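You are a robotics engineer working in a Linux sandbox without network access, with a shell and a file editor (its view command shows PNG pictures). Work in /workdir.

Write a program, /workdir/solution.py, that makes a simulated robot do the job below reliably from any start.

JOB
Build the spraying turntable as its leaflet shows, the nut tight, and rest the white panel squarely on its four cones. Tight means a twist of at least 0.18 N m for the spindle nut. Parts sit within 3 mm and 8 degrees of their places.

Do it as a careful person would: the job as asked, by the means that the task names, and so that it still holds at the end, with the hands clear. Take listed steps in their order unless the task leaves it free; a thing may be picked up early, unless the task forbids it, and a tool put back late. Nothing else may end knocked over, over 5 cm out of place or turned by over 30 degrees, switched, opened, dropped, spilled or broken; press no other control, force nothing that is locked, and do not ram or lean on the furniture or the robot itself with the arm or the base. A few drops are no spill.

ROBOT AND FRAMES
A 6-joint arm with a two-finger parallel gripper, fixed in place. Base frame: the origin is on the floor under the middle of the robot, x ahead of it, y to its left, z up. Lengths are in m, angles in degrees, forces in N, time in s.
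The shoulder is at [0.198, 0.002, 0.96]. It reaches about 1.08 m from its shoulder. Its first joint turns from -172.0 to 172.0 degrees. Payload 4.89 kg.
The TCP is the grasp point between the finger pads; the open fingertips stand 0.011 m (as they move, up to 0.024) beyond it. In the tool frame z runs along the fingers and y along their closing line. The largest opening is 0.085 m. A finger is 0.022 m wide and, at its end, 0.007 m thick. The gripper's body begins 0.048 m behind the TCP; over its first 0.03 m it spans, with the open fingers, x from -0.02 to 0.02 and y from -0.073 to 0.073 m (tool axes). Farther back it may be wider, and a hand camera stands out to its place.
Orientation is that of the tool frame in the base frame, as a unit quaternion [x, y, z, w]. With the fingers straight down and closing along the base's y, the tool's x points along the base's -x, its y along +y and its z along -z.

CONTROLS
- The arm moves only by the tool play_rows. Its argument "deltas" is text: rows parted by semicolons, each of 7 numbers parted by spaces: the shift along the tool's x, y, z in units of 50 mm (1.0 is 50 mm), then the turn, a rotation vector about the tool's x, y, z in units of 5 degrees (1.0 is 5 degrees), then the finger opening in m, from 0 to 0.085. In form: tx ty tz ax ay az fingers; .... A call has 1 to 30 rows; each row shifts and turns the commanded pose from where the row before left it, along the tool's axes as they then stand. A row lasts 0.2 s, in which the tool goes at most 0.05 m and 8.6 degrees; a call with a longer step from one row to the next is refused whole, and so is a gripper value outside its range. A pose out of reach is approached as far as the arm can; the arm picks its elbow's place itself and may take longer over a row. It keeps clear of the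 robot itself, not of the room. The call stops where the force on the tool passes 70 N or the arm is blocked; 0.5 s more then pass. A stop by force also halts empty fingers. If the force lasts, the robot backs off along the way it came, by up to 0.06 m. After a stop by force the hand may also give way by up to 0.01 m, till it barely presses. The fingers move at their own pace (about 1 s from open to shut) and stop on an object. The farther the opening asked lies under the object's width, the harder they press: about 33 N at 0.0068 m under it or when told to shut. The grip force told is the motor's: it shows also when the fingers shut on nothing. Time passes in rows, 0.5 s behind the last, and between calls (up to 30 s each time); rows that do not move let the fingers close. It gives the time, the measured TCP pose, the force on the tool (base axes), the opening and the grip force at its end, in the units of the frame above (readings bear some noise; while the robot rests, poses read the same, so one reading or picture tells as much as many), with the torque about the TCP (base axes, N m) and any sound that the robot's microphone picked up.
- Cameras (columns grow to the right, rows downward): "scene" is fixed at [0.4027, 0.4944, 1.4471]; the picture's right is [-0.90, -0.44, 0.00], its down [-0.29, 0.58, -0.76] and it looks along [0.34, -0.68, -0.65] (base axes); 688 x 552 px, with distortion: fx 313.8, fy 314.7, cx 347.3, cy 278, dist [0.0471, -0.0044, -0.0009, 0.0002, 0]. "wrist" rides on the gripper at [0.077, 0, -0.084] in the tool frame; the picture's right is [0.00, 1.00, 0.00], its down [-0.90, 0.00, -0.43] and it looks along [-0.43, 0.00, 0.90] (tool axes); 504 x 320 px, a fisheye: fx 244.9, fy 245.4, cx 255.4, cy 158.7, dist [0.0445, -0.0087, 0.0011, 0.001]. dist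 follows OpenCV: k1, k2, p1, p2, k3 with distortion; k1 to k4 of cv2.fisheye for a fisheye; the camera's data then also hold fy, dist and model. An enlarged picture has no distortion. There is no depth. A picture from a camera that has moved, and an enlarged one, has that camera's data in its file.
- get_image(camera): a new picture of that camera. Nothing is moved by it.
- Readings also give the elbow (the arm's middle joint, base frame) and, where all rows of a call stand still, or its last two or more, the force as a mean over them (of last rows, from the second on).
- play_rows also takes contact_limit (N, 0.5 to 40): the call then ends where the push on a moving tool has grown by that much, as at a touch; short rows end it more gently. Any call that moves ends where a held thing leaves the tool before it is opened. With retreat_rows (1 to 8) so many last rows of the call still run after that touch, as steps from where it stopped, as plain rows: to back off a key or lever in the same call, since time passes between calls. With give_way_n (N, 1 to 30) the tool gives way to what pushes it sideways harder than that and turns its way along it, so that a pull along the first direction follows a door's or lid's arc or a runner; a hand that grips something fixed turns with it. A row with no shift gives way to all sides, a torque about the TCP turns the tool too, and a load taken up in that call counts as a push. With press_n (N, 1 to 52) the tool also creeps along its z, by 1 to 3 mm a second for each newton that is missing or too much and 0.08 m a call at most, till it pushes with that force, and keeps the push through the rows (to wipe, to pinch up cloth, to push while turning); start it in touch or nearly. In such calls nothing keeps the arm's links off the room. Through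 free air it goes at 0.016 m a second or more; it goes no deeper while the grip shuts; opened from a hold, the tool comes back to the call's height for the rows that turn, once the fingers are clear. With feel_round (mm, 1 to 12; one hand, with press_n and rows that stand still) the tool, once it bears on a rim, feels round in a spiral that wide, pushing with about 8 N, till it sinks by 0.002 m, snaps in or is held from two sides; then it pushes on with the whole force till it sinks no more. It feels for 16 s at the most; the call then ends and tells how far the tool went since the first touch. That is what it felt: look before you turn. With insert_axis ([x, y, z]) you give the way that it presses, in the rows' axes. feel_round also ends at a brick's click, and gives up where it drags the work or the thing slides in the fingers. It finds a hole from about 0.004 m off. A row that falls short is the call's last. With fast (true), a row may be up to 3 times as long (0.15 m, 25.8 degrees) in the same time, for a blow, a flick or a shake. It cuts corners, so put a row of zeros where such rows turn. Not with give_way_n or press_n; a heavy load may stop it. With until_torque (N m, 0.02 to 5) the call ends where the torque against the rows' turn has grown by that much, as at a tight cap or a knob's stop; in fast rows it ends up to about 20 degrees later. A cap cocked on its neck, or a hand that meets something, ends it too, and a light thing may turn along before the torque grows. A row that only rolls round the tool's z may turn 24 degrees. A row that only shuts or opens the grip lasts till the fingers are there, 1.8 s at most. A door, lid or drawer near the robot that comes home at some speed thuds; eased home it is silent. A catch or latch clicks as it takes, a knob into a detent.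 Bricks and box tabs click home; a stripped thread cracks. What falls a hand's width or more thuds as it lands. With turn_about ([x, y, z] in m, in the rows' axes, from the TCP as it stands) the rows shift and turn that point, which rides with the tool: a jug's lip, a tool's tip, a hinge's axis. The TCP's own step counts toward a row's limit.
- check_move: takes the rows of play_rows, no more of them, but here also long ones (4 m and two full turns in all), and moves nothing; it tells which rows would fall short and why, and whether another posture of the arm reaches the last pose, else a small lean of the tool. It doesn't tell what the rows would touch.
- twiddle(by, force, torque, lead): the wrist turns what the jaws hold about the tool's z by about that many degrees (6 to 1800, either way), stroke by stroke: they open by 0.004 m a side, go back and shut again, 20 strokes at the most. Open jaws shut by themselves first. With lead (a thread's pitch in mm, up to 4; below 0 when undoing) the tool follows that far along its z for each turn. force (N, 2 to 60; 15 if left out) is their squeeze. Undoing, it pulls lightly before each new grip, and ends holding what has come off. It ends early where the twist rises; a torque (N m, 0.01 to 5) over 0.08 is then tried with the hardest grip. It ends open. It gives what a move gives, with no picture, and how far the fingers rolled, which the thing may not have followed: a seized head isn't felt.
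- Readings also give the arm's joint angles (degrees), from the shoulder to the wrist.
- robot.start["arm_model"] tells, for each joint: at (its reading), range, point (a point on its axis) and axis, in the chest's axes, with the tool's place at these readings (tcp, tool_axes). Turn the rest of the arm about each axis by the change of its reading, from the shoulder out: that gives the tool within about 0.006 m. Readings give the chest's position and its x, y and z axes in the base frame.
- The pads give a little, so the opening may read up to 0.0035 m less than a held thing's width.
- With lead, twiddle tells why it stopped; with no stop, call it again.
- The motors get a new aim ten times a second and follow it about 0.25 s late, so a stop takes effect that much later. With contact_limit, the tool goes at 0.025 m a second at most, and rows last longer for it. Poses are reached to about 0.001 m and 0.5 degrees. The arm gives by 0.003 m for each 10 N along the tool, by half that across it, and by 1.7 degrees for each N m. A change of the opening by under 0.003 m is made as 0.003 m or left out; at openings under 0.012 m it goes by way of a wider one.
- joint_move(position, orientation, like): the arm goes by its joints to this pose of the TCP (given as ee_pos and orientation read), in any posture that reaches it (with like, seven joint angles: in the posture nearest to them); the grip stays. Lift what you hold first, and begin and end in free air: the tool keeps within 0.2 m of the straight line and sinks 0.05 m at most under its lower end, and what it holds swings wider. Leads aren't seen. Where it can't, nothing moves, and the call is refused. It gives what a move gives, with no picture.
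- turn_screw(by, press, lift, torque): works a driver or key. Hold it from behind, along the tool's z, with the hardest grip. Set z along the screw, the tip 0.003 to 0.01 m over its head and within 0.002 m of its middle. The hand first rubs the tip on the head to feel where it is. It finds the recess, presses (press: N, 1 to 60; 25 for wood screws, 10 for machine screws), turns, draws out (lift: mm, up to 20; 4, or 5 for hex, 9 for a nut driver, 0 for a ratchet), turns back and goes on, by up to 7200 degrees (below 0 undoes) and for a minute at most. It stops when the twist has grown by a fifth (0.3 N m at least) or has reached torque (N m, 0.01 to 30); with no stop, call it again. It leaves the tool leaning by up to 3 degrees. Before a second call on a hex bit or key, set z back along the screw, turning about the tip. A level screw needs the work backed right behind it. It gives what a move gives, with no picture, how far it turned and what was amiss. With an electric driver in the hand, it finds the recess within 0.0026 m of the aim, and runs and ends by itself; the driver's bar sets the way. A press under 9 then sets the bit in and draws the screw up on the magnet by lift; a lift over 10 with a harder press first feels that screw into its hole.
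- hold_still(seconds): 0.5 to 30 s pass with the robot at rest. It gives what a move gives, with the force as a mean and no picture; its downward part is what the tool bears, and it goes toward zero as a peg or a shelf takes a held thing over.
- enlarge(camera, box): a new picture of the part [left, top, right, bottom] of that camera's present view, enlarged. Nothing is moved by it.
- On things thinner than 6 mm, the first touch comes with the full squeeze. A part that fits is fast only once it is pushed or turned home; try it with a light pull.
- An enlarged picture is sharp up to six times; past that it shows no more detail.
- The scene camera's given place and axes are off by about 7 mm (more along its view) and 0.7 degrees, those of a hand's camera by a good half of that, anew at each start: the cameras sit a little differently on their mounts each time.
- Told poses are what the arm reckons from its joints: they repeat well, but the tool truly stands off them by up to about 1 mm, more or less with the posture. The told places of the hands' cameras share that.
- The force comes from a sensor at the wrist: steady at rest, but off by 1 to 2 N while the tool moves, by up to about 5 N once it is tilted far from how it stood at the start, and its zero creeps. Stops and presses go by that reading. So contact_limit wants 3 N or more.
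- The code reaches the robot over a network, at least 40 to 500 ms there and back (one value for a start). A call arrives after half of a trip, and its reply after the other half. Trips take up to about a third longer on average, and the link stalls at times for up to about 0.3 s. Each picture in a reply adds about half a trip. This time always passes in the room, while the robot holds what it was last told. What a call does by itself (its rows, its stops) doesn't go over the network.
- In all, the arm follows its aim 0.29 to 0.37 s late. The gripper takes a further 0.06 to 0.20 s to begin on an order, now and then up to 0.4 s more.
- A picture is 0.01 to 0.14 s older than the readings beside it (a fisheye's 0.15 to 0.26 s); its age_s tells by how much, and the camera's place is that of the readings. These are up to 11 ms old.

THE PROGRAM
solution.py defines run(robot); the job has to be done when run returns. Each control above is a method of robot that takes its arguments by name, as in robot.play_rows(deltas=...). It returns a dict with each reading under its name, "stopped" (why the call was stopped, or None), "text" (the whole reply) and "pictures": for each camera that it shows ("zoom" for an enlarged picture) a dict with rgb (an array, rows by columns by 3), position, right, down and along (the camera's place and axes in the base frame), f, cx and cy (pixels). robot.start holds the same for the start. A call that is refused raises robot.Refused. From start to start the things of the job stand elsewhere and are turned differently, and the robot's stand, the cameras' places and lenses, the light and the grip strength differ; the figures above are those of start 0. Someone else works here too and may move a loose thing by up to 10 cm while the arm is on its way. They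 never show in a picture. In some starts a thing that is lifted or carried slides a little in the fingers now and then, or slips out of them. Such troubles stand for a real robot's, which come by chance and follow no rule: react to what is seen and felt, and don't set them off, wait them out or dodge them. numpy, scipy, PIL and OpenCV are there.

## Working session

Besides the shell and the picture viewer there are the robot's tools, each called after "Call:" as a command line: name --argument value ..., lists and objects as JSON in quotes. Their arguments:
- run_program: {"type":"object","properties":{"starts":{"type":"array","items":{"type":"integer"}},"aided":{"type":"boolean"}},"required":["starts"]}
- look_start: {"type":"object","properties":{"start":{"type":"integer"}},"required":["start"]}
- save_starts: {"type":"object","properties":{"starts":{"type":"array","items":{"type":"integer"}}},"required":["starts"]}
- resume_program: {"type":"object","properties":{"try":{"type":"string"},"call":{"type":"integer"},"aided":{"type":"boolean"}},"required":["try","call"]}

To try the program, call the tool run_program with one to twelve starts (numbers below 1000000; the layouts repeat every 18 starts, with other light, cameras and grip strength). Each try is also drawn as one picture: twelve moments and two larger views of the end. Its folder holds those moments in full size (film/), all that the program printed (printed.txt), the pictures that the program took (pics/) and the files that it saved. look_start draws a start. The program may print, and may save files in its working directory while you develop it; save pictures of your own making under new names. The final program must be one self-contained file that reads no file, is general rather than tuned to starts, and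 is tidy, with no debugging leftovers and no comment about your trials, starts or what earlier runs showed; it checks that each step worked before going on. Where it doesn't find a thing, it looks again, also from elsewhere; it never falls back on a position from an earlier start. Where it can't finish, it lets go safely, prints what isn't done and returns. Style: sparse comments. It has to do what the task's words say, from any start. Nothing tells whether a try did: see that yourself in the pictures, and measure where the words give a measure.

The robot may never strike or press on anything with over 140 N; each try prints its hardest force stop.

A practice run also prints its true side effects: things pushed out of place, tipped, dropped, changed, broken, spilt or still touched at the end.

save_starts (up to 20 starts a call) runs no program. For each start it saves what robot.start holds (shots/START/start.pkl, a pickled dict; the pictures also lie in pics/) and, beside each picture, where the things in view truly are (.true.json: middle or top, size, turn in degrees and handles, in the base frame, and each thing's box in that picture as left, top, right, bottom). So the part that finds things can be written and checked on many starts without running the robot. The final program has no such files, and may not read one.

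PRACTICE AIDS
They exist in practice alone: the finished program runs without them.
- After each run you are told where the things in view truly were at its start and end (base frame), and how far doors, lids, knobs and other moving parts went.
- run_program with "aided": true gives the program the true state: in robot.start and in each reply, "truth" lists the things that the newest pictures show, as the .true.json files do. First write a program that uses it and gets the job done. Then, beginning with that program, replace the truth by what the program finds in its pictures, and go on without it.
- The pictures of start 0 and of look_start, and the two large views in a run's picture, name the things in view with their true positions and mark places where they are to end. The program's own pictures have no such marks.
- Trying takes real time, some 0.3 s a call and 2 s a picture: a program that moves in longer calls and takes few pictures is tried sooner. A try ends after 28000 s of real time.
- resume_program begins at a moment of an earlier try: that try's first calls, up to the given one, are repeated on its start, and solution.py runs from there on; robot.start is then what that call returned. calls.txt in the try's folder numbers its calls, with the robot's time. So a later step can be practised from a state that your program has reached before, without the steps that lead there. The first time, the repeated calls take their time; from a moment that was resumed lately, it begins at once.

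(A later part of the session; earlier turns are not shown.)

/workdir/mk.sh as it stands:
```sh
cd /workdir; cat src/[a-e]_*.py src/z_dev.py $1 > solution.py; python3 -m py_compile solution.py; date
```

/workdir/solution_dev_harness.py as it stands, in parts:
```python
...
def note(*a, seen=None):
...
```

Call:
run_program --starts '[45,46,47,48,49,50,51,52,53,54,55,56]'

```text
start 45: the program ran to its end; ended at 974 s after 602 calls; force stops 0; side effects: none; picture: runs/021_start45/film.png
truly, at the start (base frame, m): ball caster middle [0.541, -0.027, 0.761], turned -67.0 degrees; ball caster middle [0.628, -0.341, 0.761], turned 72.0 degrees; ball caster middle [0.496, -0.464, 0.761], turned 8.0 degrees; ball caster middle [0.588, -0.4, 0.761], turned -147.0 degrees; ball caster middle [0.558, -0.331, 0.761], turned -96.0 degrees; nylon bush middle [0.444, -0.201, 0.775], turned -72.0 degrees; platter middle [0.651, 0.156, 0.761], turned -98.0 degrees; retaining collar middle [0.6, -0.003, 0.753], turned -138.0 degrees; painting cone middle [0.486, -0.113, 0.774], turned 168.0 degrees; painting cone middle [0.709, -0.334, 0.774], turned 90.0 degrees; painting cone middle [0.453, -0.251, 0.774], turned 73.0 degrees; painting cone middle [0.477, -0.366, 0.774], turned 28.0 degrees; primed panel middle [0.713, -0.443, 0.756], turned 111.0 degrees; spindle nut middle [0.43, 0.005, 0.751], turned 106.0 degrees
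truly, at the end (base frame, m): platter middle [0.613, -0.147, 0.802], turned -90.0 degrees; painting cone middle [0.632, -0.087, 0.824], turned -163.0 degrees; painting cone middle [0.592, -0.087, 0.824], turned 0.0 degrees; painting cone middle [0.592, -0.207, 0.824], turned 58.0 degrees; primed panel middle [0.613, -0.148, 0.856], turned 90.0 degrees; turntable base middle [0.612, -0.147, 0.795], turned -90.0 degrees; turntable parts board middle [0.602, -0.147, 0.744], turned -90.0 degrees; turntable leaflet middle [0.883, -0.154, 0.873], turned -90.0 degrees
Looking again: the panel is no longer there.
The turntable is built.
cpu 116 built 14

start 46: the program ran to its end; ended at 1015 s after 675 calls; force stops 0; side effects: none; picture: runs/021_start46/film.png
truly, at the start (base frame, m): ball caster middle [0.482, -0.132, 0.761], turned 10.0 degrees; ball caster middle [0.598, -0.207, 0.761], turned 94.0 degrees; ball caster middle [0.581, -0.254, 0.761], turned -145.0 degrees; ball caster middle [0.551, -0.435, 0.761], turned 25.0 degrees; ball caster middle [0.6, -0.305, 0.761], turned -120.0 degrees; nylon bush middle [0.443, -0.043, 0.775], turned 112.0 degrees; platter middle [0.642, 0.153, 0.761], turned -90.0 degrees; retaining collar middle [0.434, 0.045, 0.751], turned 157.0 degrees; painting cone middle [0.499, -0.258, 0.774], turned -28.0 degrees; painting cone middle [0.49, -0.421, 0.774], turned -90.0 degrees; painting cone middle [0.445, -0.398, 0.774], turned -20.0 degrees; painting cone middle [0.465, -0.178, 0.774], turned 125.0 degrees; primed panel middle [0.697, -0.367, 0.756], turned 88.0 degrees; spindle nut middle [0.593, 0.028, 0.756], turned 11.0 degrees; turntable base middle [0.612, -0.097, 0.795], turned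 -90.0 degrees; turntable parts board middle [0.602, -0.097, 0.744], turned -90.0 degrees
truly, at the end (base frame, m): platter middle [0.612, -0.097, 0.802], turned -91.0 degrees; painting cone middle [0.592, -0.156, 0.824], turned -61.0 degrees; painting cone middle [0.593, -0.036, 0.824], turned -40.0 degrees; painting cone middle [0.633, -0.037, 0.824], turned 154.0 degrees; primed panel middle [0.613, -0.097, 0.856], turned 89.0 degrees; turntable base middle [0.612, -0.097, 0.795], turned -90.0 degrees; turntable parts board middle [0.602, -0.097, 0.744], turned -90.0 degrees; turntable leaflet middle [0.877, -0.097, 0.873], turned -90.0 degrees
Looking again: the caster slipped out.
Looking again: the collar slipped out.
The turntable is built.
cpu 119 built 14

start 47: the program ran to its end; ended at 830 s after 553 calls; force stops 0; side effects: none; picture: runs/021_start47/film.png
truly, at the start (base frame, m): ball caster middle [0.5, -0.26, 0.761], turned -113.0 degrees; ball caster middle [0.515, -0.085, 0.761], turned -123.0 degrees; ball caster middle [0.677, -0.4, 0.761], turned 28.0 degrees; ball caster middle [0.62, -0.302, 0.761], turned -73.0 degrees; ball caster middle [0.56, -0.421, 0.761], turned 155.0 degrees; nylon bush middle [0.537, 0.033, 0.775], turned -90.0 degrees; platter middle [0.754, 0.23, 0.761], turned -4.0 degrees; retaining collar middle [0.512, 0.087, 0.753], turned 163.0 degrees; painting cone middle [0.526, -0.208, 0.774], turned -69.0 degrees; painting cone middle [0.732, -0.432, 0.774], turned 179.0 degrees; painting cone middle [0.493, -0.139, 0.774], turned 177.0 degrees; painting cone middle [0.657, -0.355, 0.774], turned -25.0 degrees; primed panel middle [0.765, -0.297, 0.756], turned -109.0 degrees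; spindle nut middle [0.537, -0.019, 0.756], turned 71.0 degrees; turntable base middle [0.662, -0.097, 0.795], turned -90.0 degrees; turntable parts board middle [0.652, -0.097, 0.744], turned -90.0 degrees
truly, at the end (base frame, m): platter middle [0.663, -0.097, 0.802], turned -89.0 degrees; retaining collar middle [0.663, -0.097, 0.821], turned 164.0 degrees; painting cone middle [0.681, -0.036, 0.824], turned -37.0 degrees; painting cone middle [0.641, -0.038, 0.824], turned 150.0 degrees; painting cone middle [0.684, -0.156, 0.824], turned 148.0 degrees; painting cone middle [0.644, -0.157, 0.824], turned 7.0 degrees; primed panel middle [0.662, -0.097, 0.856], turned 92.0 degrees; turntable base middle [0.662, -0.097, 0.795], turned -90.0 degrees; turntable parts board middle [0.652, -0.097, 0.744], turned -90.0 degrees; turntable leaflet middle [0.933, -0.106, 0.873], turned -89.0 degrees
Looking again: the caster slipped out.
The turntable is built.
cpu 140 built 14

start 48: the program ran to its end; ended at 931 s after 635 calls; force stops 0; side effects: none; picture: runs/021_start48/film.png
truly, at the start (base frame, m): ball caster middle [0.715, -0.075, 0.761], turned -76.0 degrees; ball caster middle [0.781, -0.353, 0.761], turned -40.0 degrees; ball caster middle [0.823, -0.321, 0.761], turned -174.0 degrees; ball caster middle [0.617, -0.118, 0.761], turned -17.0 degrees; ball caster middle [0.669, -0.311, 0.761], turned 1.0 degrees; nylon bush middle [0.721, -0.317, 0.775], turned -170.0 degrees; platter middle [0.789, 0.144, 0.761], turned -19.0 degrees; retaining collar middle [0.809, -0.07, 0.753], turned 8.0 degrees; painting cone middle [0.618, -0.194, 0.774], turned 27.0 degrees; painting cone middle [0.611, -0.302, 0.774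], turned 79.0 degrees; painting cone middle [0.692, -0.542, 0.774], turned -81.0 degrees; painting cone middle [0.637, -0.55, 0.774], turned -174.0 degrees; primed panel middle [0.867, -0.471, 0.756], turned 104.0 degrees; spindle nut middle [0.591, -0.052, 0.756], turned -146.0 degrees; turntable base middle [0.762, -0.197, 0.795], turned -90.0 degrees; turntable parts board middle [0.752, -0.197, 0.744], turned -90.0 degrees
truly, at the end (base frame, m): platter middle [0.762, -0.197, 0.802], turned -85.0 degrees; retaining collar middle [0.762, -0.197, 0.821], turned -32.0 degrees; painting cone middle [0.787, -0.254, 0.824], turned 2.0 degrees; painting cone middle [0.775, -0.135, 0.824], turned 114.0 degrees; painting cone middle [0.736, -0.138, 0.824], turned -162.0 degrees; painting cone middle [0.747, -0.259, 0.824], turned -138.0 degrees; primed panel middle [0.763, -0.197, 0.856], turned 95.0 degrees; spindle nut middle [0.762, -0.197, 0.832], turned -162.0 degrees; turntable base middle [0.762, -0.197, 0.795], turned -90.0 degrees; turntable parts board middle [0.752, -0.197, 0.744], turned -90.0 degrees; turntable leaflet middle [1.032, -0.221, 0.873], turned -89.0 degrees
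Looking again: the cone slipped out.
The turntable is built.
cpu 80 built 14

start 49: the program ran to its end; ended at 847 s after 520 calls; force stops 0; side effects: none; picture: runs/021_start49/film.png
truly, at the start (base frame, m): ball caster middle [0.549, -0.412, 0.761], turned 127.0 degrees; ball caster middle [0.641, -0.596, 0.761], turned 177.0 degrees; ball caster middle [0.483, -0.281, 0.761], turned 48.0 degrees; ball caster middle [0.477, -0.487, 0.761], turned -64.0 degrees; ball caster middle [0.506, -0.605, 0.761], turned -128.0 degrees; nylon bush middle [0.455, -0.136, 0.775], turned -121.0 degrees; platter middle [0.627, 0.043, 0.761], turned -108.0 degrees; retaining collar middle [0.675, -0.116, 0.753], turned -45.0 degrees; painting cone middle [0.531, -0.499, 0.774], turned -18.0 degrees; painting cone middle [0.699, -0.362, 0.774], turned -89.0 degrees; painting cone middle [0.66, -0.362, 0.774], turned -125.0 degrees; painting cone middle [0.611, -0.44, 0.774], turned -21.0 degrees; primed panel middle [0.707, -0.477, 0.756], turned -87.0 degrees; spindle nut middle [0.449, 0.064, 0.756], turned 6.0 degrees; turntable base middle [0.612, -0.247, 0.795], turned -90.0 degrees; turntable parts board middle [0.602, -0.247, 0.744], turned -90.0 degrees
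truly, at the end (base frame, m): platter middle [0.611, -0.247, 0.802], turned -91.0 degrees; retaining collar middle [0.612, -0.247, 0.821], turned -73.0 degrees; painting cone middle [0.59, -0.307, 0.824], turned 12.0 degrees; painting cone middle [0.631, -0.307, 0.824], turned -60.0 degrees; painting cone middle [0.592, -0.187, 0.824], turned -52.0 degrees; primed panel middle [0.612, -0.247, 0.856], turned 89.0 degrees; turntable base middle [0.612, -0.247, 0.795], turned -90.0 degrees; turntable parts board middle [0.602, -0.247, 0.744], turned -90.0 degrees; turntable leaflet middle [0.884, -0.262, 0.873], turned -90.0 degrees
The turntable is built.
cpu 51 built 14

start 50: the program ran to its end; ended at 819 s after 517 calls; force stops 0; side effects: none; picture: runs/021_start50/film.png
truly, at the start (base frame, m): ball caster middle [0.529, -0.47, 0.761], turned 62.0 degrees; ball caster middle [0.656, -0.502, 0.761], turned 33.0 degrees; ball caster middle [0.5, -0.321, 0.761], turned -149.0 degrees; ball caster middle [0.481, -0.173, 0.761], turned -61.0 degrees; ball caster middle [0.446, -0.351, 0.761], turned 121.0 degrees; nylon bush middle [0.653, 0.037, 0.775], turned -82.0 degrees; platter middle [0.663, 0.192, 0.761], turned 165.0 degrees; retaining collar middle [0.468, -0.121, 0.753], turned 37.0 degrees; painting cone middle [0.578, -0.289, 0.774], turned 28.0 degrees; painting cone middle [0.46, -0.237, 0.774], turned 154.0 degrees; painting cone middle [0.592, -0.338, 0.774], turned -19.0 degrees; painting cone middle [0.53, -0.411, 0.774], turned 84.0 degrees; primed panel middle [0.672, -0.336, 0.756], turned 71.0 degrees; spindle nut middle [0.517, 0.194, 0.756], turned 3.0 degrees
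truly, at the end (base frame, m): platter middle [0.612, -0.147, 0.802], turned 90.0 degrees; painting cone middle [0.632, -0.207, 0.824], turned 124.0 degrees; painting cone middle [0.592, -0.087, 0.824], turned -49.0 degrees; painting cone middle [0.592, -0.208, 0.824], turned 114.0 degrees; primed panel middle [0.612, -0.148, 0.856], turned -90.0 degrees; turntable base middle [0.612, -0.147, 0.795], turned -90.0 degrees; turntable parts board middle [0.602, -0.147, 0.744], turned -90.0 degrees; turntable leaflet middle [0.878, -0.144, 0.873], turned -90.0 degrees
The turntable is built.
cpu 31 built 14

start 51: the program ran to its end; ended at 903 s after 545 calls; force stops 0; side effects: none; picture: runs/021_start51/film.png
truly, at the start (base frame, m): ball caster middle [0.691, -0.437, 0.761], turned 34.0 degrees; ball caster middle [0.633, -0.32, 0.761], turned 71.0 degrees; ball caster middle [0.816, -0.317, 0.761], turned 47.0 degrees; ball caster middle [0.596, -0.275, 0.761], turned 0.0 degrees; ball caster middle [0.688, -0.555, 0.761], turned 79.0 degrees; nylon bush middle [0.841, -0.049, 0.775], turned 29.0 degrees; platter middle [0.751, 0.135, 0.761], turned -96.0 degrees; retaining collar middle [0.598, -0.063, 0.753], turned 57.0 degrees; painting cone middle [0.59, -0.445, 0.774], turned -69.0 degrees; painting cone middle [0.757, -0.481, 0.774], turned -145.0 degrees; painting cone middle [0.823, -0.545, 0.774], turned -102.0 degrees; painting cone middle [0.611, -0.494, 0.774], turned 122.0 degrees; primed panel middle [0.857, -0.427, 0.756], turned -87.0 degrees; spindle nut middle [0.736, -0.077, 0.756], turned 116.0 degrees
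truly, at the end (base frame, m): platter middle [0.762, -0.197, 0.802], turned -90.0 degrees; retaining collar middle [0.762, -0.196, 0.821], turned 58.0 degrees; painting cone middle [0.782, -0.137, 0.824], turned -30.0 degrees; painting cone middle [0.742, -0.136, 0.824], turned -148.0 degrees; painting cone middle [0.742, -0.257, 0.824], turned 152.0 degrees; primed panel middle [0.763, -0.196, 0.856], turned -90.0 degrees; turntable base middle [0.762, -0.197, 0.795], turned -90.0 degrees; turntable parts board middle [0.752, -0.197, 0.744], turned -90.0 degrees; turntable leaflet middle [1.03, -0.227, 0.873], turned -90.0 degrees
The turntable is built.
cpu 34 built 14

start 52: the program ran to its end; ended at 918 s after 577 calls; force stops 0; side effects: none; picture: runs/021_start52/film.png
truly, at the start (base frame, m): ball caster middle [0.589, -0.175, 0.761], turned -86.0 degrees; ball caster middle [0.52, -0.202, 0.751], turned 88.0 degrees; ball caster middle [0.559, -0.096, 0.761], turned 75.0 degrees; ball caster middle [0.564, -0.41, 0.761], turned -5.0 degrees; ball caster middle [0.708, -0.161, 0.761], turned 54.0 degrees; nylon bush middle [0.592, -0.019, 0.775], turned -65.0 degrees; platter middle [0.742, 0.203, 0.761], turned -90.0 degrees; retaining collar middle [0.612, 0.169, 0.753], turned -5.0 degrees; painting cone middle [0.715, -0.322, 0.774], turned -34.0 degrees; painting cone middle [0.591, -0.223, 0.774], turned 85.0 degrees; painting cone middle [0.549, -0.312, 0.774], turned 170.0 degrees; painting cone middle [0.642, -0.392, 0.774], turned 59.0 degrees; primed panel middle [0.807, -0.277, 0.756], turned -87.0 degrees; spindle nut middle [0.563, 0.078, 0.756], turned 162.0 degrees; turntable base middle [0.712, -0.047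, 0.795], turned -90.0 degrees; turntable parts board middle [0.702, -0.047, 0.744], turned -90.0 degrees
truly, at the end (base frame, m): platter middle [0.712, -0.047, 0.802], turned -90.0 degrees; painting cone middle [0.732, 0.013, 0.824], turned 114.0 degrees; painting cone middle [0.692, 0.013, 0.824], turned 139.0 degrees; painting cone middle [0.691, -0.107, 0.824], turned 89.0 degrees; primed panel middle [0.712, -0.047, 0.856], turned 90.0 degrees; turntable base middle [0.712, -0.047, 0.795], turned -90.0 degrees; turntable parts board middle [0.702, -0.047, 0.744], turned -90.0 degrees; turntable leaflet middle [0.981, -0.045, 0.873], turned -91.0 degrees
Looking again: the caster is no longer there.
The turntable is built.
cpu 150 built 14

start 53: the program ran to its end; ended at 949 s after 522 calls; force stops 0; side effects: none; picture: runs/021_start53/film.png
truly, at the start (base frame, m): ball caster middle [0.44, -0.204, 0.761], turned -55.0 degrees; ball caster middle [0.69, -0.406, 0.761], turned 33.0 degrees; ball caster middle [0.438, -0.361, 0.761], turned 45.0 degrees; ball caster middle [0.473, -0.09, 0.761], turned 151.0 degrees; ball caster middle [0.597, -0.361, 0.761], turned -178.0 degrees; nylon bush middle [0.463, 0.001, 0.775], turned 25.0 degrees; platter middle [0.656, 0.176, 0.761], turned -95.0 degrees; retaining collar middle [0.479, 0.282, 0.753], turned -142.0 degrees; painting cone middle [0.439, -0.306, 0.774], turned 141.0 degrees; painting cone middle [0.484, -0.41, 0.774], turned -172.0 degrees; painting cone middle [0.556, -0.403, 0.774], turned -3.0 degrees; painting cone middle [0.558, -0.212, 0.774], turned -65.0 degrees; primed panel middle [0.706, -0.232, 0.756], turned -108.0 degrees; spindle nut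 middle [0.486, 0.132, 0.756], turned 138.0 degrees; turntable base middle [0.612, -0.047, 0.795], turned -90.0 degrees; turntable parts board middle [0.602, -0.047, 0.744], turned -90.0 degrees
truly, at the end (base frame, m): platter middle [0.612, -0.046, 0.802], turned -90.0 degrees; retaining collar middle [0.612, -0.046, 0.821], turned -142.0 degrees; painting cone middle [0.632, -0.106, 0.824], turned 111.0 degrees; painting cone middle [0.592, 0.014, 0.824], turned 158.0 degrees; painting cone middle [0.592, -0.106, 0.824], turned 27.0 degrees; primed panel middle [0.612, -0.047, 0.856], turned -90.0 degrees; turntable base middle [0.612, -0.047, 0.795], turned -90.0 degrees; turntable parts board middle [0.602, -0.047, 0.744], turned -90.0 degrees; turntable leaflet middle [0.877, -0.047, 0.873], turned -90.0 degrees
The turntable is built.
cpu 38 built 14

start 54: the program ran to its end; ended at 866 s after 549 calls; force stops 0; side effects: none; picture: runs/021_start54/film.png
truly, at the start (base frame, m): ball caster middle [0.678, -0.603, 0.761], turned -155.0 degrees; ball caster middle [0.538, -0.557, 0.761], turned -156.0 degrees; ball caster middle [0.66, -0.433, 0.761], turned -142.0 degrees; ball caster middle [0.494, -0.147, 0.761], turned -152.0 degrees; ball caster middle [0.556, -0.462, 0.761], turned 147.0 degrees; nylon bush middle [0.489, -0.04, 0.775], turned 95.0 degrees; platter middle [0.67, 0.076, 0.761], turned 135.0 degrees; retaining collar middle [0.532, -0.251, 0.753], turned 107.0 degrees; painting cone middle [0.591, -0.381, 0.774], turned 128.0 degrees; painting cone middle [0.523, -0.353, 0.774], turned 54.0 degrees; painting cone middle [0.492, -0.455, 0.774], turned 2.0 degrees; painting cone middle [0.697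, -0.372, 0.774], turned -48.0 degrees; primed panel middle [0.753, -0.531, 0.756], turned 101.0 degrees; spindle nut middle [0.549, -0.122, 0.756], turned 179.0 degrees; turntable base middle [0.662, -0.247, 0.795], turned -90.0 degrees; turntable parts board middle [0.652, -0.247, 0.744], turned -90.0 degrees
truly, at the end (base frame, m): platter middle [0.662, -0.247, 0.802], turned 90.0 degrees; retaining collar middle [0.662, -0.247, 0.821], turned 107.0 degrees; painting cone middle [0.682, -0.187, 0.824], turned 127.0 degrees; painting cone middle [0.642, -0.307, 0.824], turned 89.0 degrees; painting cone middle [0.642, -0.186, 0.824], turned -28.0 degrees; painting cone middle [0.682, -0.307, 0.824], turned -18.0 degrees; primed panel middle [0.662, -0.247, 0.856], turned -90.0 degrees; turntable base middle [0.662, -0.247, 0.795], turned -90.0 degrees; turntable parts board middle [0.652, -0.247, 0.744], turned -90.0 degrees; turntable leaflet middle [0.929, -0.24, 0.873], turned -90.0 degrees
Looking again: the bush is no longer there.
The turntable is built.
cpu 45 built 14

start 55: the program ran to its end; ended at 808 s after 567 calls; force stops 0; side effects: none; picture: runs/021_start55/film.png
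truly, at the start (base frame, m): ball caster middle [0.506, -0.084, 0.761], turned -117.0 degrees; ball caster middle [0.741, -0.388, 0.761], turned -2.0 degrees; ball caster middle [0.636, -0.28, 0.761], turned -90.0 degrees; ball caster middle [0.669, -0.031, 0.761], turned -33.0 degrees; ball caster middle [0.694, -0.296, 0.761], turned -64.0 degrees; nylon bush middle [0.537, -0.017, 0.775], turned -90.0 degrees; platter middle [0.608, 0.144, 0.761], turned 141.0 degrees; retaining collar middle [0.591, -0.276, 0.753], turned -176.0 degrees; painting cone middle [0.553, -0.478, 0.774], turned 145.0 degrees; painting cone middle [0.636, -0.365, 0.774], turned 29.0 degrees; painting cone middle [0.532, -0.183, 0.774], turned 142.0 degrees; painting cone middle [0.493, -0.373, 0.774], turned -87.0 degrees; primed panel middle [0.754, -0.5, 0.756], turned 111.0 degrees; spindle nut middle [0.733, -0.028, 0.756], turned -111.0 degrees; turntable base middle [0.662, -0.147, 0.795], turned -90.0 degrees; turntable parts board middle [0.652, -0.147, 0.744], turned -90.0 degrees
truly, at the end (base frame, m): platter middle [0.662, -0.147, 0.802], turned 90.0 degrees; painting cone middle [0.642, -0.206, 0.824], turned 176.0 degrees; painting cone middle [0.642, -0.087, 0.824], turned 3.0 degrees; painting cone middle [0.681, -0.086, 0.824], turned -57.0 degrees; primed panel middle [0.662, -0.146, 0.856], turned 90.0 degrees; turntable base middle [0.662, -0.147, 0.795], turned -90.0 degrees; turntable parts board middle [0.652, -0.147, 0.744], turned -90.0 degrees; turntable leaflet middle [0.937, -0.107, 0.873], turned -90.0 degrees
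Looking again: the cone slipped out.
The turntable is built.
cpu 39 built 14

start 56: the program ran to its end; ended at 1024 s after 574 calls; force stops 0; side effects: none; picture: runs/021_start56/film.png
truly, at the start (base frame, m): ball caster middle [0.491, -0.262, 0.761], turned 69.0 degrees; ball caster middle [0.609, -0.578, 0.761], turned -23.0 degrees; ball caster middle [0.457, -0.579, 0.761], turned -166.0 degrees; ball caster middle [0.583, -0.49, 0.761], turned 14.0 degrees; ball caster middle [0.561, -0.396, 0.761], turned 73.0 degrees; nylon bush middle [0.473, -0.338, 0.775], turned 150.0 degrees; platter middle [0.664, -0.017, 0.761], turned -95.0 degrees; retaining collar middle [0.483, -0.126, 0.753], turned 179.0 degrees; painting cone middle [0.497, -0.204, 0.774], turned -38.0 degrees; painting cone middle [0.498, -0.462, 0.774], turned 13.0 degrees; painting cone middle [0.55, -0.566, 0.774], turned 143.0 degrees; painting cone middle [0.438, -0.522, 0.774], turned -41.0 degrees; primed panel middle [0.707, -0.477, 0.756], turned -87.0 degrees; spindle nut middle [0.466, 0.107, 0.756], turned 119.0 degrees
truly, at the end (base frame, m): platter middle [0.612, -0.247, 0.802], turned -91.0 degrees; retaining collar middle [0.612, -0.247, 0.821], turned -122.0 degrees; painting cone middle [0.631, -0.307, 0.824], turned -48.0 degrees; painting cone middle [0.592, -0.187, 0.824], turned 114.0 degrees; painting cone middle [0.591, -0.308, 0.824], turned -11.0 degrees; primed panel middle [0.612, -0.247, 0.856], turned 90.0 degrees; turntable base middle [0.612, -0.247, 0.795], turned -90.0 degrees; turntable parts board middle [0.602, -0.247, 0.744], turned -90.0 degrees; turntable leaflet middle [0.885, -0.333, 0.873], turned -91.0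 degrees
Looking again: the collar was missed.
The turntable is built.
cpu 51 built 14
```

```bash
cd /workdir && cat nt.sh; for s in 45 46 52 56; do echo "== $s"; sh nt.sh runs/021_start$s 170 | head -50; done
```

```text
# usage: nt.sh run_dir  -> only the unusual lines of the notes
awk '/^ *[0-9.]+ /{keep=($2!="survey" && $2!="hints")} keep' /workdir/runs/$1/notes.txt | grep -v " check \|^ *[0-9][0-9.]* \(measure\|gripped\|hold \|near\|down\|sits\|held  \|platter\|examine #\|BASE\|STOPPED\|twiddle.*None\)" | sed 's/\["stopped in row.*"\]//' | cut -c1-${2:-150}
== 45
== 46
== 52
== 56awk: fatal: cannot open file `/workdir/runs/runs/021_start45/notes.txt' for reading: No such file or directory
awk: fatal: cannot open file `/workdir/runs/runs/021_start46/notes.txt' for reading: No such file or directory
awk: fatal: cannot open file `/workdir/runs/runs/021_start52/notes.txt' for reading: No such file or directory
awk: fatal: cannot open file `/workdir/runs/runs/021_start56/notes.txt' for reading: No such file or directory
```

```bash
cd /workdir && for s in 45 46 52 56; do echo "== $s"; sh nt.sh 021_start$s 170 | head -60; done
```

```text
== 45
 112.8 examine 
    nut [436.0 3.8 746.4 | 69.7 0.5 -165.1] 0.77 #1 v24
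 348.5 pressed {} (-0.05 -0.20 57.31) [-0.2, -0.5, 0.4] 
 396.5 pressed {} (0.13 -0.23 27.11) [0.2, -0.5, -2.2] 
 451.4 pressed {} (-0.14 -0.35 7.83) [0.1, 0.0, 0.9] 
 489.5 touch  [479.9 27.1 775.1 | -0.0 -144.4 -0.0] 
 489.5 set down 35.59 [468.9 27.2 750.3 | -0.1 0.6 -179.8] 
 701.2 twiddle (-1.40 -0.07 -4.56) ['fingers rolled: 182.0', 'strokes: 4', 'stopped: the twist at the wrist rose to the torque asked for'] the twist at the wrist rose to 
 903.5 SETBACK the panel is no longer there 
== 46
 104.2 examine 
    collar [435.3 45.4 748.6 | 58.2 0.2 -169.9] 0.88 #1 v24
 167.1 LOST [] [481.0 -132.1 851.4 | -47.0 173.6 0.4] 
 167.1 SETBACK the caster slipped out 
 205.4 examine 
    collar [435.2 45.6 748.3 | 57.9 0.4 -169.6] 0.72 #11 v49
 383.1 pressed {} (-0.11 -0.15 38.83) [0.5, 0.3, -0.5] 
 426.1 pressed {} (1.08 -0.38 17.22) [0.3, -0.3, 0.2] 
 430.6 pressed {} (0.78 -0.48 16.62) [0.3, -0.2, -1.8] 
 469.3 LOST [] [430.9 45.5 853.9 | -1.8 178.5 -0.5] 
 469.3 SETBACK the collar slipped out 
 742.5 twiddle (1.19 -0.58 -4.99) ['fingers rolled: 181.0', 'strokes: 4', 'stopped: the twist at the wrist rose to the torque asked for'] the twist at the wrist rose to t
 859.0 SLID [3.3 0.4 -10.9 | -0.4 -40.1 -0.4] 0.8881 0.377 0.0212 #74 v127
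 867.8 touch  [590.9 78.3 773.3 | 0.4 179.9 -0.2] 
 867.8 set down 0.1528 [591.3 78.4 745.2 | 0.2 -0.3 -0.1] 
 893.3 examine 
    cone [591.2 78.3 749.0 | 0.0 0.0 0.0] 0.69 #77 v130
== 52
 106.5 examine 
    caster [534.2 -202.0 749.6 | -126.3 1.8 126.6] 0.53 #1 v24
 256.0 touch  [585.4 262.6 772.9 | 32.2 -121.2 17.2] 
 256.0 set down 55.59 [569.4 253.9 746.6 | 0.3 -0.3 -149.7] 
 306.4 SETBACK the caster is no longer there 
 692.6 twiddle (-0.62 -0.20 -8.84) ['fingers rolled: 202.0', 'strokes: 4', 'stopped: the twist at the wrist rose to the torque asked for'] the twist at the wrist rose to 
== 56
 413.8 SETBACK the collar was missed 
 493.7 pressed {} (-0.02 -0.34 7.72) [1.3, 0.8, 0.9] 
 733.5 twiddle (1.17 0.25 -7.93) ['fingers rolled: 181.0', 'strokes: 4', 'stopped: the twist at the wrist rose to the torque asked for'] the twist at the wrist rose to th
 921.5 examine 
    cone [437.3 -521.3 747.7 | 0.0 0.0 0.0] 0.73 #71 v109
```

```bash
cd /workdir && awk '$1>405 && $1<450' runs/021_start46/notes.txt | cut -c1-190; echo; awk '$1>225 && $1<360' runs/021_start52/notes.txt | grep -v check | cut -c1-190; echo; awk '$1>385 && $1<420' runs/021_start56/notes.txt | cut -c1-190; grep -n "collar" runs/021_start56/notes.txt | cut -c1-150
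```

```text
 409.9 gripped 0.036 30.7 [-0.7, -0.5, 0.2] [641.2 153.5 782.7 | -0.5 179.9 0.4] (-0.13 -0.03 0.01) 0.0364 0.0504 [0.0 0.0 33.3 | 127.3 127.3 -0.0] 
 409.9 hold [0.0 -0.1 33.2 | -126.8 -127.6 -0.3] (-0.10 0.02 0.15) 0.8207 #40 v78
 415.7 held  [0.3 -0.3 0.0 | -0.1 -0.0 -0.2] 0.8207 0.8328 0.036 #41 v79
 420.5 near (-0.01 -0.42 54.92) [0.5, -0.6, -1.9] 
 422.7 down (1.58 0.08 26.92) [-0.3, -0.4, -2.4] 
 426.1 pressed {} (1.08 -0.38 17.22) [0.3, -0.3, 0.2] 
 427.2 down (1.08 -0.48 17.22) [0.2, -0.1, 0.6] 
 430.6 pressed {} (0.78 -0.48 16.62) [0.3, -0.2, -1.8] 
 430.6 held  [0.1 1.3 0.6 | 6.2 -0.2 -0.0] 0.8207 0.8415 0.036 #42 v80
 438.2 near (0.26 -0.16 54.86) [-0.4, 0.0, -2.0] 
 441.5 down (0.36 0.34 1.06) [0.3, -0.3, -2.5] 
 445.0 sits platter (0.40 0.03 0.62) 0.623 0.7929 #43 v81
 445.0 check would fall short: row 3, 4 (row 3: the arm would meet the robot's body; short by 0.032 m and 4.0 degrees; another posture of the arm reaches the last pose) 
 445.0 check would fall short: row 3, 4 (row 3: the arm would meet the robot's body; short by 0.032 m and 4.0 degrees; another posture of the arm reaches the last pose) 
 445.0 check would fall short: row 3, 4 (row 3: the arm would meet the robot's body; short by 0.028 m and 4.0 degrees; another posture of the arm reaches the last pose) 
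 445.0 check would fall short: row 3, 4 (row 3: the arm would meet the robot's body; short by 0.029 m and 4.0 degrees; another posture of the arm reaches the last pose) 
 445.0 check every row is in reach 

 231.0 measure caster [534.7 -201.8 749.6 | -126.3 1.9 126.6] 0.7094 (0.48 0.19 -0.03) #18 v41
 234.7 measure caster [534.8 -202.0 749.6 | -126.0 1.9 126.8] 0.84 (0.09 -0.18 0.02) #19 v42
 244.5 gripped 0.0216 28.6 [0.5, 0.7, -1.1] [509.7 -201.3 768.1 | 2.1 146.6 0.0] (-0.18 -0.04 0.52) 0.022 0.036 [-17.8 0.0 25.0 | 158.9 -0.0 84.5] 
 244.5 hold [-11.4 0.5 29.9 | -159.0 0.6 -83.8] (0.87 0.65 -0.20) 0.8946 #20 v43
 256.0 touch ["stopped in row 1: the force on the tool changed by as much as was asked; the commanded pose now lies on the row's line, as far along as the tool got"] [585.4 262.6 772.9 | 32.
 256.0 set down 55.59 [569.4 253.9 746.6 | 0.3 -0.3 -149.7] 
 265.7 measure caster [571.9 254.1 748.3 | 0.0 0.0 0.0] 0.9128 (2.54 0.19 -0.08) #21 v44
 269.1 measure caster [572.0 254.2 748.2 | 0.0 0.0 0.0] 0.8922 (0.05 0.03 -0.15) #22 v45
 278.8 gripped 0.022 28.7 [0.1, -0.9, -0.5] [572.7 254.1 780.8 | 0.5 180.0 0.5] (0.72 -0.07 0.66) 0.022 0.036 [0.0 0.0 32.0 | 0.0 180.0 0.0] 
 278.8 hold [0.7 -0.0 32.7 | -0.5 -179.9 -0.5] (0.01 0.10 -0.08) 0.7699 #23 v46
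 284.7 held  [0.4 0.2 -0.4 | 0.1 0.3 -0.0] 0.7699 0.7956 0.022 #24 v47
 289.8 near (0.28 0.29 11.29) [0.0, 0.1, -0.3] 
 291.4 down (0.48 0.19 -0.81) [-0.2, 0.5, -0.1] 
 294.9 sits caster (-0.07 0.26 -0.57) 0.569 0.8783 #25 v48
 302.9 measure caster [564.8 -409.8 748.1 | 0.0 0.0 0.0] 0.8666 (0.32 -0.18 -0.10) #26 v49
 306.4 measure caster [566.4 -406.5 748.1 | 0.0 0.0 0.0] 0.1453 (1.61 3.38 0.00) #27 v50
 306.4 SETBACK the caster is no longer there 
 329.9 survey 
 343.0 measure caster [612.6 -341.5 748.1 | 0.0 0.0 0.0] 0.8548 (-0.12 0.26 -0.09) #28 v66
 346.6 measure caster [612.7 -341.6 748.0 | 0.0 0.0 0.0] 0.8393 (0.08 -0.09 -0.09) #29 v67
 356.6 gripped 0.022 29.2 [-0.7, -0.3, -0.3] [613.1 -341.7 780.0 | 23.6 178.4 0.0] (0.37 -0.11 -0.02) 0.022 0.036 [0.0 0.0 32.0 | 23.5 178.5 -0.0] 
 356.6 hold [0.4 0.4 32.0 | -23.6 -178.4 0.0] (0.08 0.39 -0.05) 0.8063 #30 v68

 387.9 sits platter (0.02 -0.17 0.71) 0.7092 0.827 #35 v58
 387.9 check every row is in reach 
 395.6 measure collar [481.6 -125.4 748.7 | 0.0 0.0 0.0] 0.8438 (-0.07 0.34 0.02) #36 v59
 395.6 check every row is in reach 
 399.9 measure collar [481.4 -125.5 748.5 | 0.0 0.0 0.0] 0.9164 (-0.12 -0.18 -0.15) #37 v60
 411.6 gripped 0.0176 0 [1.1, 1.0, 0.3] [480.9 -125.6 773.5 | 0.2 179.9 0.0] (-0.54 -0.06 -0.14) 0.028 0.042 [0.0 0.0 25.1 | 0.0 180.0 0.0] 
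 411.6 hold [0.6 -4.1 25.0 | -0.2 -179.9 -0.0] (-1.05 -4.17 -0.00) 0.2457 #38 v61
 413.8 SETBACK the collar was missed 
10:    collar [481.6 -125.7 748.7 | 0.0 0.0 0.0] 0.86 
88: 395.6 measure collar [481.6 -125.4 748.7 | 0.0 0.0 0.0] 0.8438 (-0.07 0.34 0.02) #36 v59
90: 399.9 measure collar [481.4 -125.5 748.5 | 0.0 0.0 0.0] 0.9164 (-0.12 -0.18 -0.15) #37 v60
93: 413.8 SETBACK the collar was missed 
95:    collar [521.5 -158.9 748.8 | 0.0 0.0 0.0] 0.72 
103: 455.2 measure collar [521.7 -158.1 748.8 | 0.0 0.0 0.0] 0.8382 (0.12 0.78 -0.02) #39 v77
105: 462.4 measure collar [521.5 -158.0 748.6 | 0.0 0.0 0.0] 0.8186 (-0.17 0.06 -0.19) #40 v78
115: 508.0 sits collar (-0.45 0.32 -0.06) 0.447 0.9026 #44 v82
```

```bash
cd /workdir && cat > fin.py <<'EOF'
import glob, ast, sys, re, collections
src = ''.join(open(f).read() for f in sorted(glob.glob('src/[a-e]_*.py')))
lines = [l for l in src.split('\n') if not l.strip().startswith('note(')]
out = '\n'.join(lines)
tree = ast.parse(out)
for i, l in enumerate(lines, 1):
    if len(l) > 120: print('long', i, len(l))
    if l != l.rstrip(): print('trailing', i)
assert 'note(' not in out and 'DEV' not in out
loads = collections.Counter()
for n in ast.walk(tree):
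    if isinstance(n, ast.Name) and isinstance(n.ctx, ast.Load): loads[n.id] += 1
    if isinstance(n, ast.Attribute) and isinstance(n.ctx, ast.Load): loads[n.attr] += 1
for n in ast.walk(tree):
    if isinstance(n, (ast.FunctionDef, ast.ClassDef)) and not loads[n.name] and not n.name.startswith('__'): print('unused def', n.name)
    if isinstance(n, ast.Attribute) and isinstance(n.ctx, ast.Store) and not loads[n.attr]: print('unused attr', n.attr)
    if isinstance(n, ast.Name) and isinstance(n.ctx, ast.Store) and not loads[n.id] and n.id != '_': print('unused name', n.id, n.lineno)
    if isinstance(n, (ast.Import, ast.ImportFrom)):
        for a in n.names:
            if not loads[a.asname or a.name]: print('unused import', a.name)
    if isinstance(n, ast.FunctionDef):
        used = {m.id for m in ast.walk(n) if isinstance(m, ast.Name) and isinstance(m.ctx, ast.Load)}
        for m in ast.walk(n):
            if isinstance(m, ast.Name) and isinstance(m.ctx, ast.Store) and m.id not in used and m.id != '_': print('unused local', n.name, m.id)
        for a in n.args.args:
            if a.arg not in used and a.arg != 'self': print('unused arg', n.name, a.arg)
import builtins
defined = set(dir(builtins))
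for n in ast.walk(tree):
    if isinstance(n, (ast.FunctionDef, ast.ClassDef)): defined.add(n.name)
    if isinstance(n, ast.Name) and isinstance(n.ctx, ast.Store): defined.add(n.id)
    if isinstance(n, ast.arg): defined.add(n.arg)
    if isinstance(n, ast.alias): defined.add(n.asname or n.name)
    if isinstance(n, ast.ExceptHandler) and n.name: defined.add(n.name)
for n in ast.walk(tree):
    if isinstance(n, ast.Name) and n.id not in defined: print('undefined', n.id, n.lineno)
open(sys.argv[1], 'w').write(out)
print(len(lines), 'lines')
EOF
python3 fin.py final_preview.py; ls runs | tail -30 | tr '\n' ' '; cat x_drop.tpl
```

```text
unused def run
1475 lines
019_start26 019_start27 019_start28 019_start30 019_start31 019_start33 020_start34 020_start35 020_start36 020_start37 020_start38 020_start39 020_start40 020_start41 020_start42 020_start43 020_start44 020_start45 021_start45 021_start46 021_start47 021_start48 021_start49 021_start50 021_start51 021_start52 021_start53 021_start54 021_start55 021_start56 

# ---- practice harness: drops parts on purpose
DROP_KINDS, DROP_P, DROP_MAX, LAST = __ARGS__
class Clumsy:
    def __init__(self, robot):
        self._robot, self.left, self.count = robot, None, Counter()
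        self.rng = np.random.default_rng(int(robot.start['pictures']['wrist']['rgb'].sum()) % 100003)
    def __getattr__(self, name):
        return getattr(self._robot, name)
    def play_rows(self, deltas, **options):
        if self.left is None or options or not DEV['job'].held:
            self.left = None
            return self._robot.play_rows(deltas=deltas, **options)
        rows = [row.split() for row in deltas.split(';')]
        if self.left >= len(rows):
            self.left -= len(rows)
            return self._robot.play_rows(deltas=deltas)
        gap = rows[0][6]
        for row in rows[self.left:]:
            row[6] = '%.4f' % min(0.085, float(gap) + 0.018)
        note('DROP', DEV['job'].held.kind, self.left, len(rows))
        self.count[DEV['job'].held.kind] += 1
        self.left = None
        self._robot.play_rows(deltas='; '.join(' '.join(row) for row in rows))
        return dict(self._robot.play_rows(deltas='0 0 0 0 0 0 ' + gap), stopped='the held thing left the tool')
_pick = Job.pick
def _clumsy_pick(self, thing):
    if not _pick(self, thing):
        return False
    r = self.robot
    if thing.kind in DROP_KINDS and r.count[thing.kind] < DROP_MAX and tilt(thing.pose) < DEG and r.rng.random() < DROP_P:
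        r.left = int(r.rng.integers(1, 9))
    return True
Job.pick = _clumsy_pick
_next = Job.next_step
Job.next_step = lambda self: None if LAST and not self.wanted(LAST) else _next(self)
_run2 = run
def run(robot):
    _run2(Clumsy(robot))
```

```bash
cd /workdir && for d in runs/019_*; do echo $d $(tail -3 $d/printed.txt | tr '\n' ' '); done; grep -n "__ARGS__\|DROP_KINDS, " x_drop.py
```

```text
runs/019_start26 Looking again: the panel slipped out. The turntable is built. cpu 97 built 14
runs/019_start27 Looking again: the cone slipped out. The turntable is built. cpu 183 built 14
runs/019_start28 Looking again: the panel slipped out. The turntable is built. cpu 436 built 14
runs/019_start30 Looking again: the panel slipped out. The turntable is built. cpu 198 built 14
runs/019_start31 Stopped: the cone was not found. Not done: 1 x cone, 1 x panel. cpu 241 built 12
runs/019_start33 Looking again: the panel slipped out. The turntable is built. cpu 119 built 14
4:DROP_KINDS, DROP_P, DROP_MAX, LAST = ('bush','platter','collar','nut','cone','panel'), 0.75, 1, None
```

```bash
cd /workdir && sed "s/__ARGS__/('bush','platter','collar','nut','cone','panel'), 0.75, 1, None/" x_drop.tpl > x_drop.py && sh mk.sh x_drop.py
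```

```text
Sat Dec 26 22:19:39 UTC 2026
```

Call:
run_program --starts '[31,29,32,24,20,17]'

```text
start 31: the program ran to its end; ended at 1550 s after 631 calls; force stops 0; side effects: none; picture: runs/022_start31/film.png
truly, at the start (base frame, m): ball caster middle [0.549, -0.412, 0.761], turned 127.0 degrees; ball caster middle [0.641, -0.596, 0.761], turned 177.0 degrees; ball caster middle [0.483, -0.281, 0.761], turned 48.0 degrees; ball caster middle [0.477, -0.487, 0.761], turned -64.0 degrees; ball caster middle [0.506, -0.605, 0.761], turned -128.0 degrees; nylon bush middle [0.455, -0.136, 0.775], turned -121.0 degrees; platter middle [0.627, 0.043, 0.761], turned -108.0 degrees; retaining collar middle [0.675, -0.116, 0.753], turned -45.0 degrees; painting cone middle [0.531, -0.499, 0.774], turned -18.0 degrees; painting cone middle [0.699, -0.362, 0.774], turned -89.0 degrees; painting cone middle [0.66, -0.362, 0.774], turned -125.0 degrees; painting cone middle [0.611, -0.44, 0.774], turned -21.0 degrees; primed panel middle [0.707, -0.477, 0.756], turned -87.0 degrees; spindle nut middle [0.449, 0.064, 0.756], turned 6.0 degrees
truly, at the end (base frame, m): ball caster middle [0.631, -0.304, 0.777], turned 107.0 degrees; ball caster middle [0.564, -0.282, 0.777], turned 177.0 degrees; ball caster middle [0.672, -0.247, 0.777], turned 48.0 degrees; ball caster middle [0.63, -0.19, 0.777], turned -38.0 degrees; ball caster middle [0.547, -0.26, 0.776], turned 85.0 degrees; nylon bush middle [0.455, -0.136, 0.775], turned -121.0 degrees; platter middle [0.627, 0.043, 0.761], turned -108.0 degrees; retaining collar middle [0.675, -0.116, 0.753], turned -45.0 degrees; painting cone middle [0.531, -0.499, 0.774], turned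 -18.0 degrees; painting cone middle [0.699, -0.362, 0.774], turned -89.0 degrees; painting cone middle [0.66, -0.362, 0.774], turned -125.0 degrees; painting cone middle [0.611, -0.44, 0.774], turned -21.0 degrees; primed panel middle [0.707, -0.477, 0.756], turned -87.0 degrees; spindle nut middle [0.449, 0.064, 0.756], turned 6.0 degrees; turntable leaflet middle [0.885, -0.262, 0.873], turned -90.0 degrees; turntable base middle [0.612, -0.247, 0.795], turned -90.0 degrees
Looking again: the caster slipped out.
Stopped: the caster was not found.
Not done: 1 x caster, 1 x bush, 1 x platter, 1 x collar, 1 x nut, 4 x cone, 1 x panel, tightening the nut.
cpu 729 built 4

start 29: the program ran to its end; ended at 1765 s after 991 calls; force stops 0; side effects: none; picture: runs/022_start29/film.png
truly, at the start (base frame, m): ball caster middle [0.5, -0.26, 0.761], turned -113.0 degrees; ball caster middle [0.515, -0.085, 0.761], turned -123.0 degrees; ball caster middle [0.677, -0.4, 0.761], turned 28.0 degrees; ball caster middle [0.62, -0.302, 0.761], turned -73.0 degrees; ball caster middle [0.56, -0.421, 0.761], turned 155.0 degrees; nylon bush middle [0.537, 0.033, 0.775], turned -90.0 degrees; platter middle [0.754, 0.23, 0.761], turned -4.0 degrees; retaining collar middle [0.512, 0.087, 0.753], turned 163.0 degrees; painting cone middle [0.526, -0.208, 0.774], turned -69.0 degrees; painting cone middle [0.732, -0.432, 0.774], turned 179.0 degrees; painting cone middle [0.493, -0.139, 0.774], turned 177.0 degrees; painting cone middle [0.657, -0.355, 0.774], turned -25.0 degrees; primed panel middle [0.765, -0.297, 0.756], turned -109.0 degrees; spindle nut middle [0.537, -0.019, 0.756], turned 71.0 degrees; turntable base middle [0.662, -0.097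, 0.795], turned -90.0 degrees; turntable parts board middle [0.652, -0.097, 0.744], turned -90.0 degrees
truly, at the end (base frame, m): platter middle [0.662, -0.097, 0.802], turned -88.0 degrees; painting cone middle [0.64, -0.037, 0.824], turned 151.0 degrees; painting cone middle [0.645, -0.158, 0.824], turned -91.0 degrees; painting cone middle [0.68, -0.036, 0.824], turned 8.0 degrees; primed panel middle [0.662, -0.096, 0.856], turned 93.0 degrees; turntable base middle [0.662, -0.097, 0.795], turned -90.0 degrees; turntable parts board middle [0.652, -0.097, 0.744], turned -90.0 degrees; turntable leaflet middle [0.933, -0.106, 0.873], turned -89.0 degrees
Looking again: the caster is no longer there.
Looking again: the bush slipped out.
Looking again: the platter slipped out.
Looking again: the collar slipped out.
Looking again: the cone slipped out.
Looking again: the panel slipped out.
The turntable is built.
cpu 326 built 14

start 32: the program ran to its end; ended at 1205 s after 780 calls; force stops 0; side effects: none; picture: runs/022_start32/film.png
truly, at the start (base frame, m): ball caster middle [0.529, -0.47, 0.761], turned 62.0 degrees; ball caster middle [0.656, -0.502, 0.761], turned 33.0 degrees; ball caster middle [0.5, -0.321, 0.761], turned -148.0 degrees; ball caster middle [0.481, -0.173, 0.761], turned -61.0 degrees; ball caster middle [0.446, -0.351, 0.761], turned 121.0 degrees; nylon bush middle [0.653, 0.037, 0.775], turned -82.0 degrees; platter middle [0.663, 0.192, 0.761], turned 165.0 degrees; retaining collar middle [0.468, -0.121, 0.753], turned 37.0 degrees; painting cone middle [0.578, -0.289, 0.774], turned 28.0 degrees; painting cone middle [0.46, -0.237, 0.774], turned 154.0 degrees; painting cone middle [0.592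, -0.338, 0.774], turned -19.0 degrees; painting cone middle [0.53, -0.411, 0.774], turned 84.0 degrees; primed panel middle [0.672, -0.336, 0.756], turned 71.0 degrees; spindle nut middle [0.517, 0.194, 0.756], turned 3.0 degrees; turntable base middle [0.612, -0.147, 0.795], turned -90.0 degrees; turntable parts board middle [0.602, -0.147, 0.744], turned -90.0 degrees
truly, at the end (base frame, m): platter middle [0.612, -0.147, 0.802], turned 90.0 degrees; painting cone middle [0.591, -0.207, 0.824], turned 5.0 degrees; painting cone middle [0.632, -0.087, 0.824], turned -176.0 degrees; painting cone middle [0.592, -0.086, 0.824], turned 54.0 degrees; primed panel middle [0.613, -0.147, 0.856], turned 90.0 degrees; turntable base middle [0.612, -0.147, 0.795], turned -90.0 degrees; turntable parts board middle [0.602, -0.147, 0.744], turned -90.0 degrees; turntable leaflet middle [0.878, -0.144, 0.873], turned -90.0 degrees
Looking again: the bush slipped out.
Looking again: the platter slipped out.
Looking again: the collar slipped out.
Looking again: the nut slipped out.
Looking again: the cone slipped out.
Looking again: the panel slipped out.
The turntable is built.
cpu 116 built 14

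start 24: the program ran to its end; ended at 1063 s after 798 calls; force stops 0; side effects: none; picture: runs/022_start24/film.png
truly, at the start (base frame, m): ball caster middle [0.567, -0.319, 0.761], turned -15.0 degrees; ball caster middle [0.744, -0.478, 0.761], turned -12.0 degrees; ball caster middle [0.679, -0.506, 0.761], turned 7.0 degrees; ball caster middle [0.585, -0.502, 0.761], turned 114.0 degrees; ball caster middle [0.634, -0.507, 0.761], turned -69.0 degrees; nylon bush middle [0.567, -0.048, 0.775], turned 61.0 degrees; platter middle [0.752, 0.013, 0.761], turned -170.0 degrees; retaining collar middle [0.553, -0.154, 0.753], turned -158.0 degrees; painting cone middle [0.794, -0.543, 0.774], turned -93.0 degrees; painting cone middle [0.658, -0.346, 0.774], turned 60.0 degrees; painting cone middle [0.552, -0.557, 0.774], turned 68.0 degrees; painting cone middle [0.729, -0.419, 0.774], turned -172.0 degrees; primed panel middle [0.807, -0.427, 0.756], turned -87.0 degrees; spindle nut middle [0.567, 0.131, 0.756], turned -36.0 degrees
truly, at the end (base frame, m): platter middle [0.712, -0.197, 0.802], turned 98.0 degrees; retaining collar middle [0.712, -0.198, 0.821], turned -147.0 degrees; painting cone middle [0.701, -0.259, 0.824], turned -71.0 degrees; painting cone middle [0.74, -0.253, 0.824], turned 18.0 degrees; painting cone middle [0.684, -0.14, 0.824], turned 47.0 degrees; painting cone middle [0.723, -0.135, 0.824], turned -134.0 degrees; primed panel middle [0.712, -0.197, 0.856], turned -82.0 degrees; spindle nut middle [0.712, -0.197, 0.832], turned -46.0 degrees; turntable base middle [0.712, -0.197, 0.795], turned -90.0 degrees; turntable parts board middle [0.702, -0.197, 0.744], turned -90.0 degrees; turntable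 leaflet middle [0.981, -0.225, 0.873], turned -91.0 degrees
Looking again: the bush slipped out.
Looking again: the platter slipped out.
Looking again: the collar slipped out.
Looking again: the nut slipped out.
Looking again: the cone slipped out.
Looking again: the panel slipped out.
The turntable is built.
cpu 91 built 14

start 20: the program ran to its end; ended at 1315 s after 899 calls; force stops 0; side effects: none; picture: runs/022_start20/film.png
truly, at the start (base frame, m): ball caster middle [0.491, -0.262, 0.761], turned 69.0 degrees; ball caster middle [0.609, -0.578, 0.761], turned -23.0 degrees; ball caster middle [0.457, -0.579, 0.761], turned -167.0 degrees; ball caster middle [0.583, -0.49, 0.761], turned 14.0 degrees; ball caster middle [0.561, -0.396, 0.761], turned 73.0 degrees; nylon bush middle [0.473, -0.338, 0.775], turned 150.0 degrees; platter middle [0.664, -0.017, 0.761], turned -95.0 degrees; retaining collar middle [0.483, -0.126, 0.753], turned 179.0 degrees; painting cone middle [0.497, -0.204, 0.774], turned -38.0 degrees; painting cone middle [0.498, -0.462, 0.774], turned 12.0 degrees; painting cone middle [0.55, -0.566, 0.774], turned 143.0 degrees; painting cone middle [0.438, -0.522, 0.774], turned -41.0 degrees; primed panel middle [0.707, -0.477, 0.756], turned -87.0 degrees; spindle nut middle [0.466, 0.107, 0.756], turned 119.0 degrees
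truly, at the end (base frame, m): platter middle [0.612, -0.247, 0.802], turned -90.0 degrees; retaining collar middle [0.611, -0.247, 0.821], turned -120.0 degrees; painting cone middle [0.633, -0.187, 0.824], turned 1.0 degrees; painting cone middle [0.632, -0.307, 0.824], turned -18.0 degrees; painting cone middle [0.592, -0.187, 0.824], turned 113.0 degrees; painting cone middle [0.592, -0.307, 0.824], turned -11.0 degrees; primed panel middle [0.613, -0.248, 0.856], turned 90.0 degrees; spindle nut middle [0.612, -0.247, 0.832], turned 88.0 degrees; turntable base middle [0.612, -0.247, 0.795], turned -90.0 degrees; turntable parts board middle [0.602, -0.247, 0.744], turned -90.0 degrees; turntable leaflet middle [0.885, -0.334, 0.873], turned -91.0 degrees
Looking again: the caster slipped out.
Looking again: the bush slipped out.
Looking again: the platter slipped out.
Looking again: the collar slipped out.
Looking again: the nut slipped out.
Looking again: the cone slipped out.
Looking again: the panel slipped out.
The turntable is built.
cpu 129 built 14

start 17: the program ran to its end; ended at 1191 s after 747 calls; force stops 0; side effects: none; picture: runs/022_start17/film.png
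truly, at the start (base frame, m): ball caster middle [0.44, -0.204, 0.761], turned -55.0 degrees; ball caster middle [0.69, -0.406, 0.761], turned 33.0 degrees; ball caster middle [0.438, -0.361, 0.761], turned 45.0 degrees; ball caster middle [0.473, -0.09, 0.761], turned 151.0 degrees; ball caster middle [0.597, -0.361, 0.761], turned -178.0 degrees; nylon bush middle [0.463, 0.001, 0.775], turned 25.0 degrees; platter middle [0.656, 0.176, 0.761], turned -95.0 degrees; retaining collar middle [0.479, 0.282, 0.753], turned -142.0 degrees; painting cone middle [0.439, -0.306, 0.774], turned 141.0 degrees; painting cone middle [0.484, -0.41, 0.774], turned -172.0 degrees; painting cone middle [0.556, -0.403, 0.774], turned -3.0 degrees; painting cone middle [0.558, -0.212, 0.774], turned -65.0 degrees; primed panel middle [0.706, -0.232, 0.756], turned -108.0 degrees; spindle nut middle [0.486, 0.132, 0.756], turned 138.0 degrees; turntable base middle [0.612, -0.047, 0.795], turned -90.0 degrees; turntable parts board middle [0.602, -0.047, 0.744], turned -90.0 degrees
truly, at the end (base frame, m): platter middle [0.612, -0.047, 0.802], turned -87.0 degrees; retaining collar middle [0.612, -0.046, 0.821], turned -142.0 degrees; painting cone middle [0.636, -0.106, 0.824], turned 113.0 degrees; painting cone middle [0.595, -0.108, 0.824], turned -138.0 degrees; painting cone middle [0.629, 0.014, 0.824], turned 30.0 degrees; painting cone middle [0.589, 0.012, 0.824], turned -89.0 degrees; primed panel middle [0.613, -0.047, 0.856], turned 93.0 degrees; spindle nut middle [0.612, -0.047, 0.832], turned 138.0 degrees; turntable base middle [0.612, -0.047, 0.795], turned -90.0 degrees; turntable parts board middle [0.602, -0.047, 0.744], turned -90.0 degrees; turntable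 leaflet middle [0.877, -0.047, 0.873], turned -90.0 degrees
Looking again: the caster slipped out.
Looking again: the collar slipped out.
Looking again: the collar slipped out.
Looking again: the nut slipped out.
Looking again: the cone slipped out.
The turntable is built.
cpu 66 built 14
```

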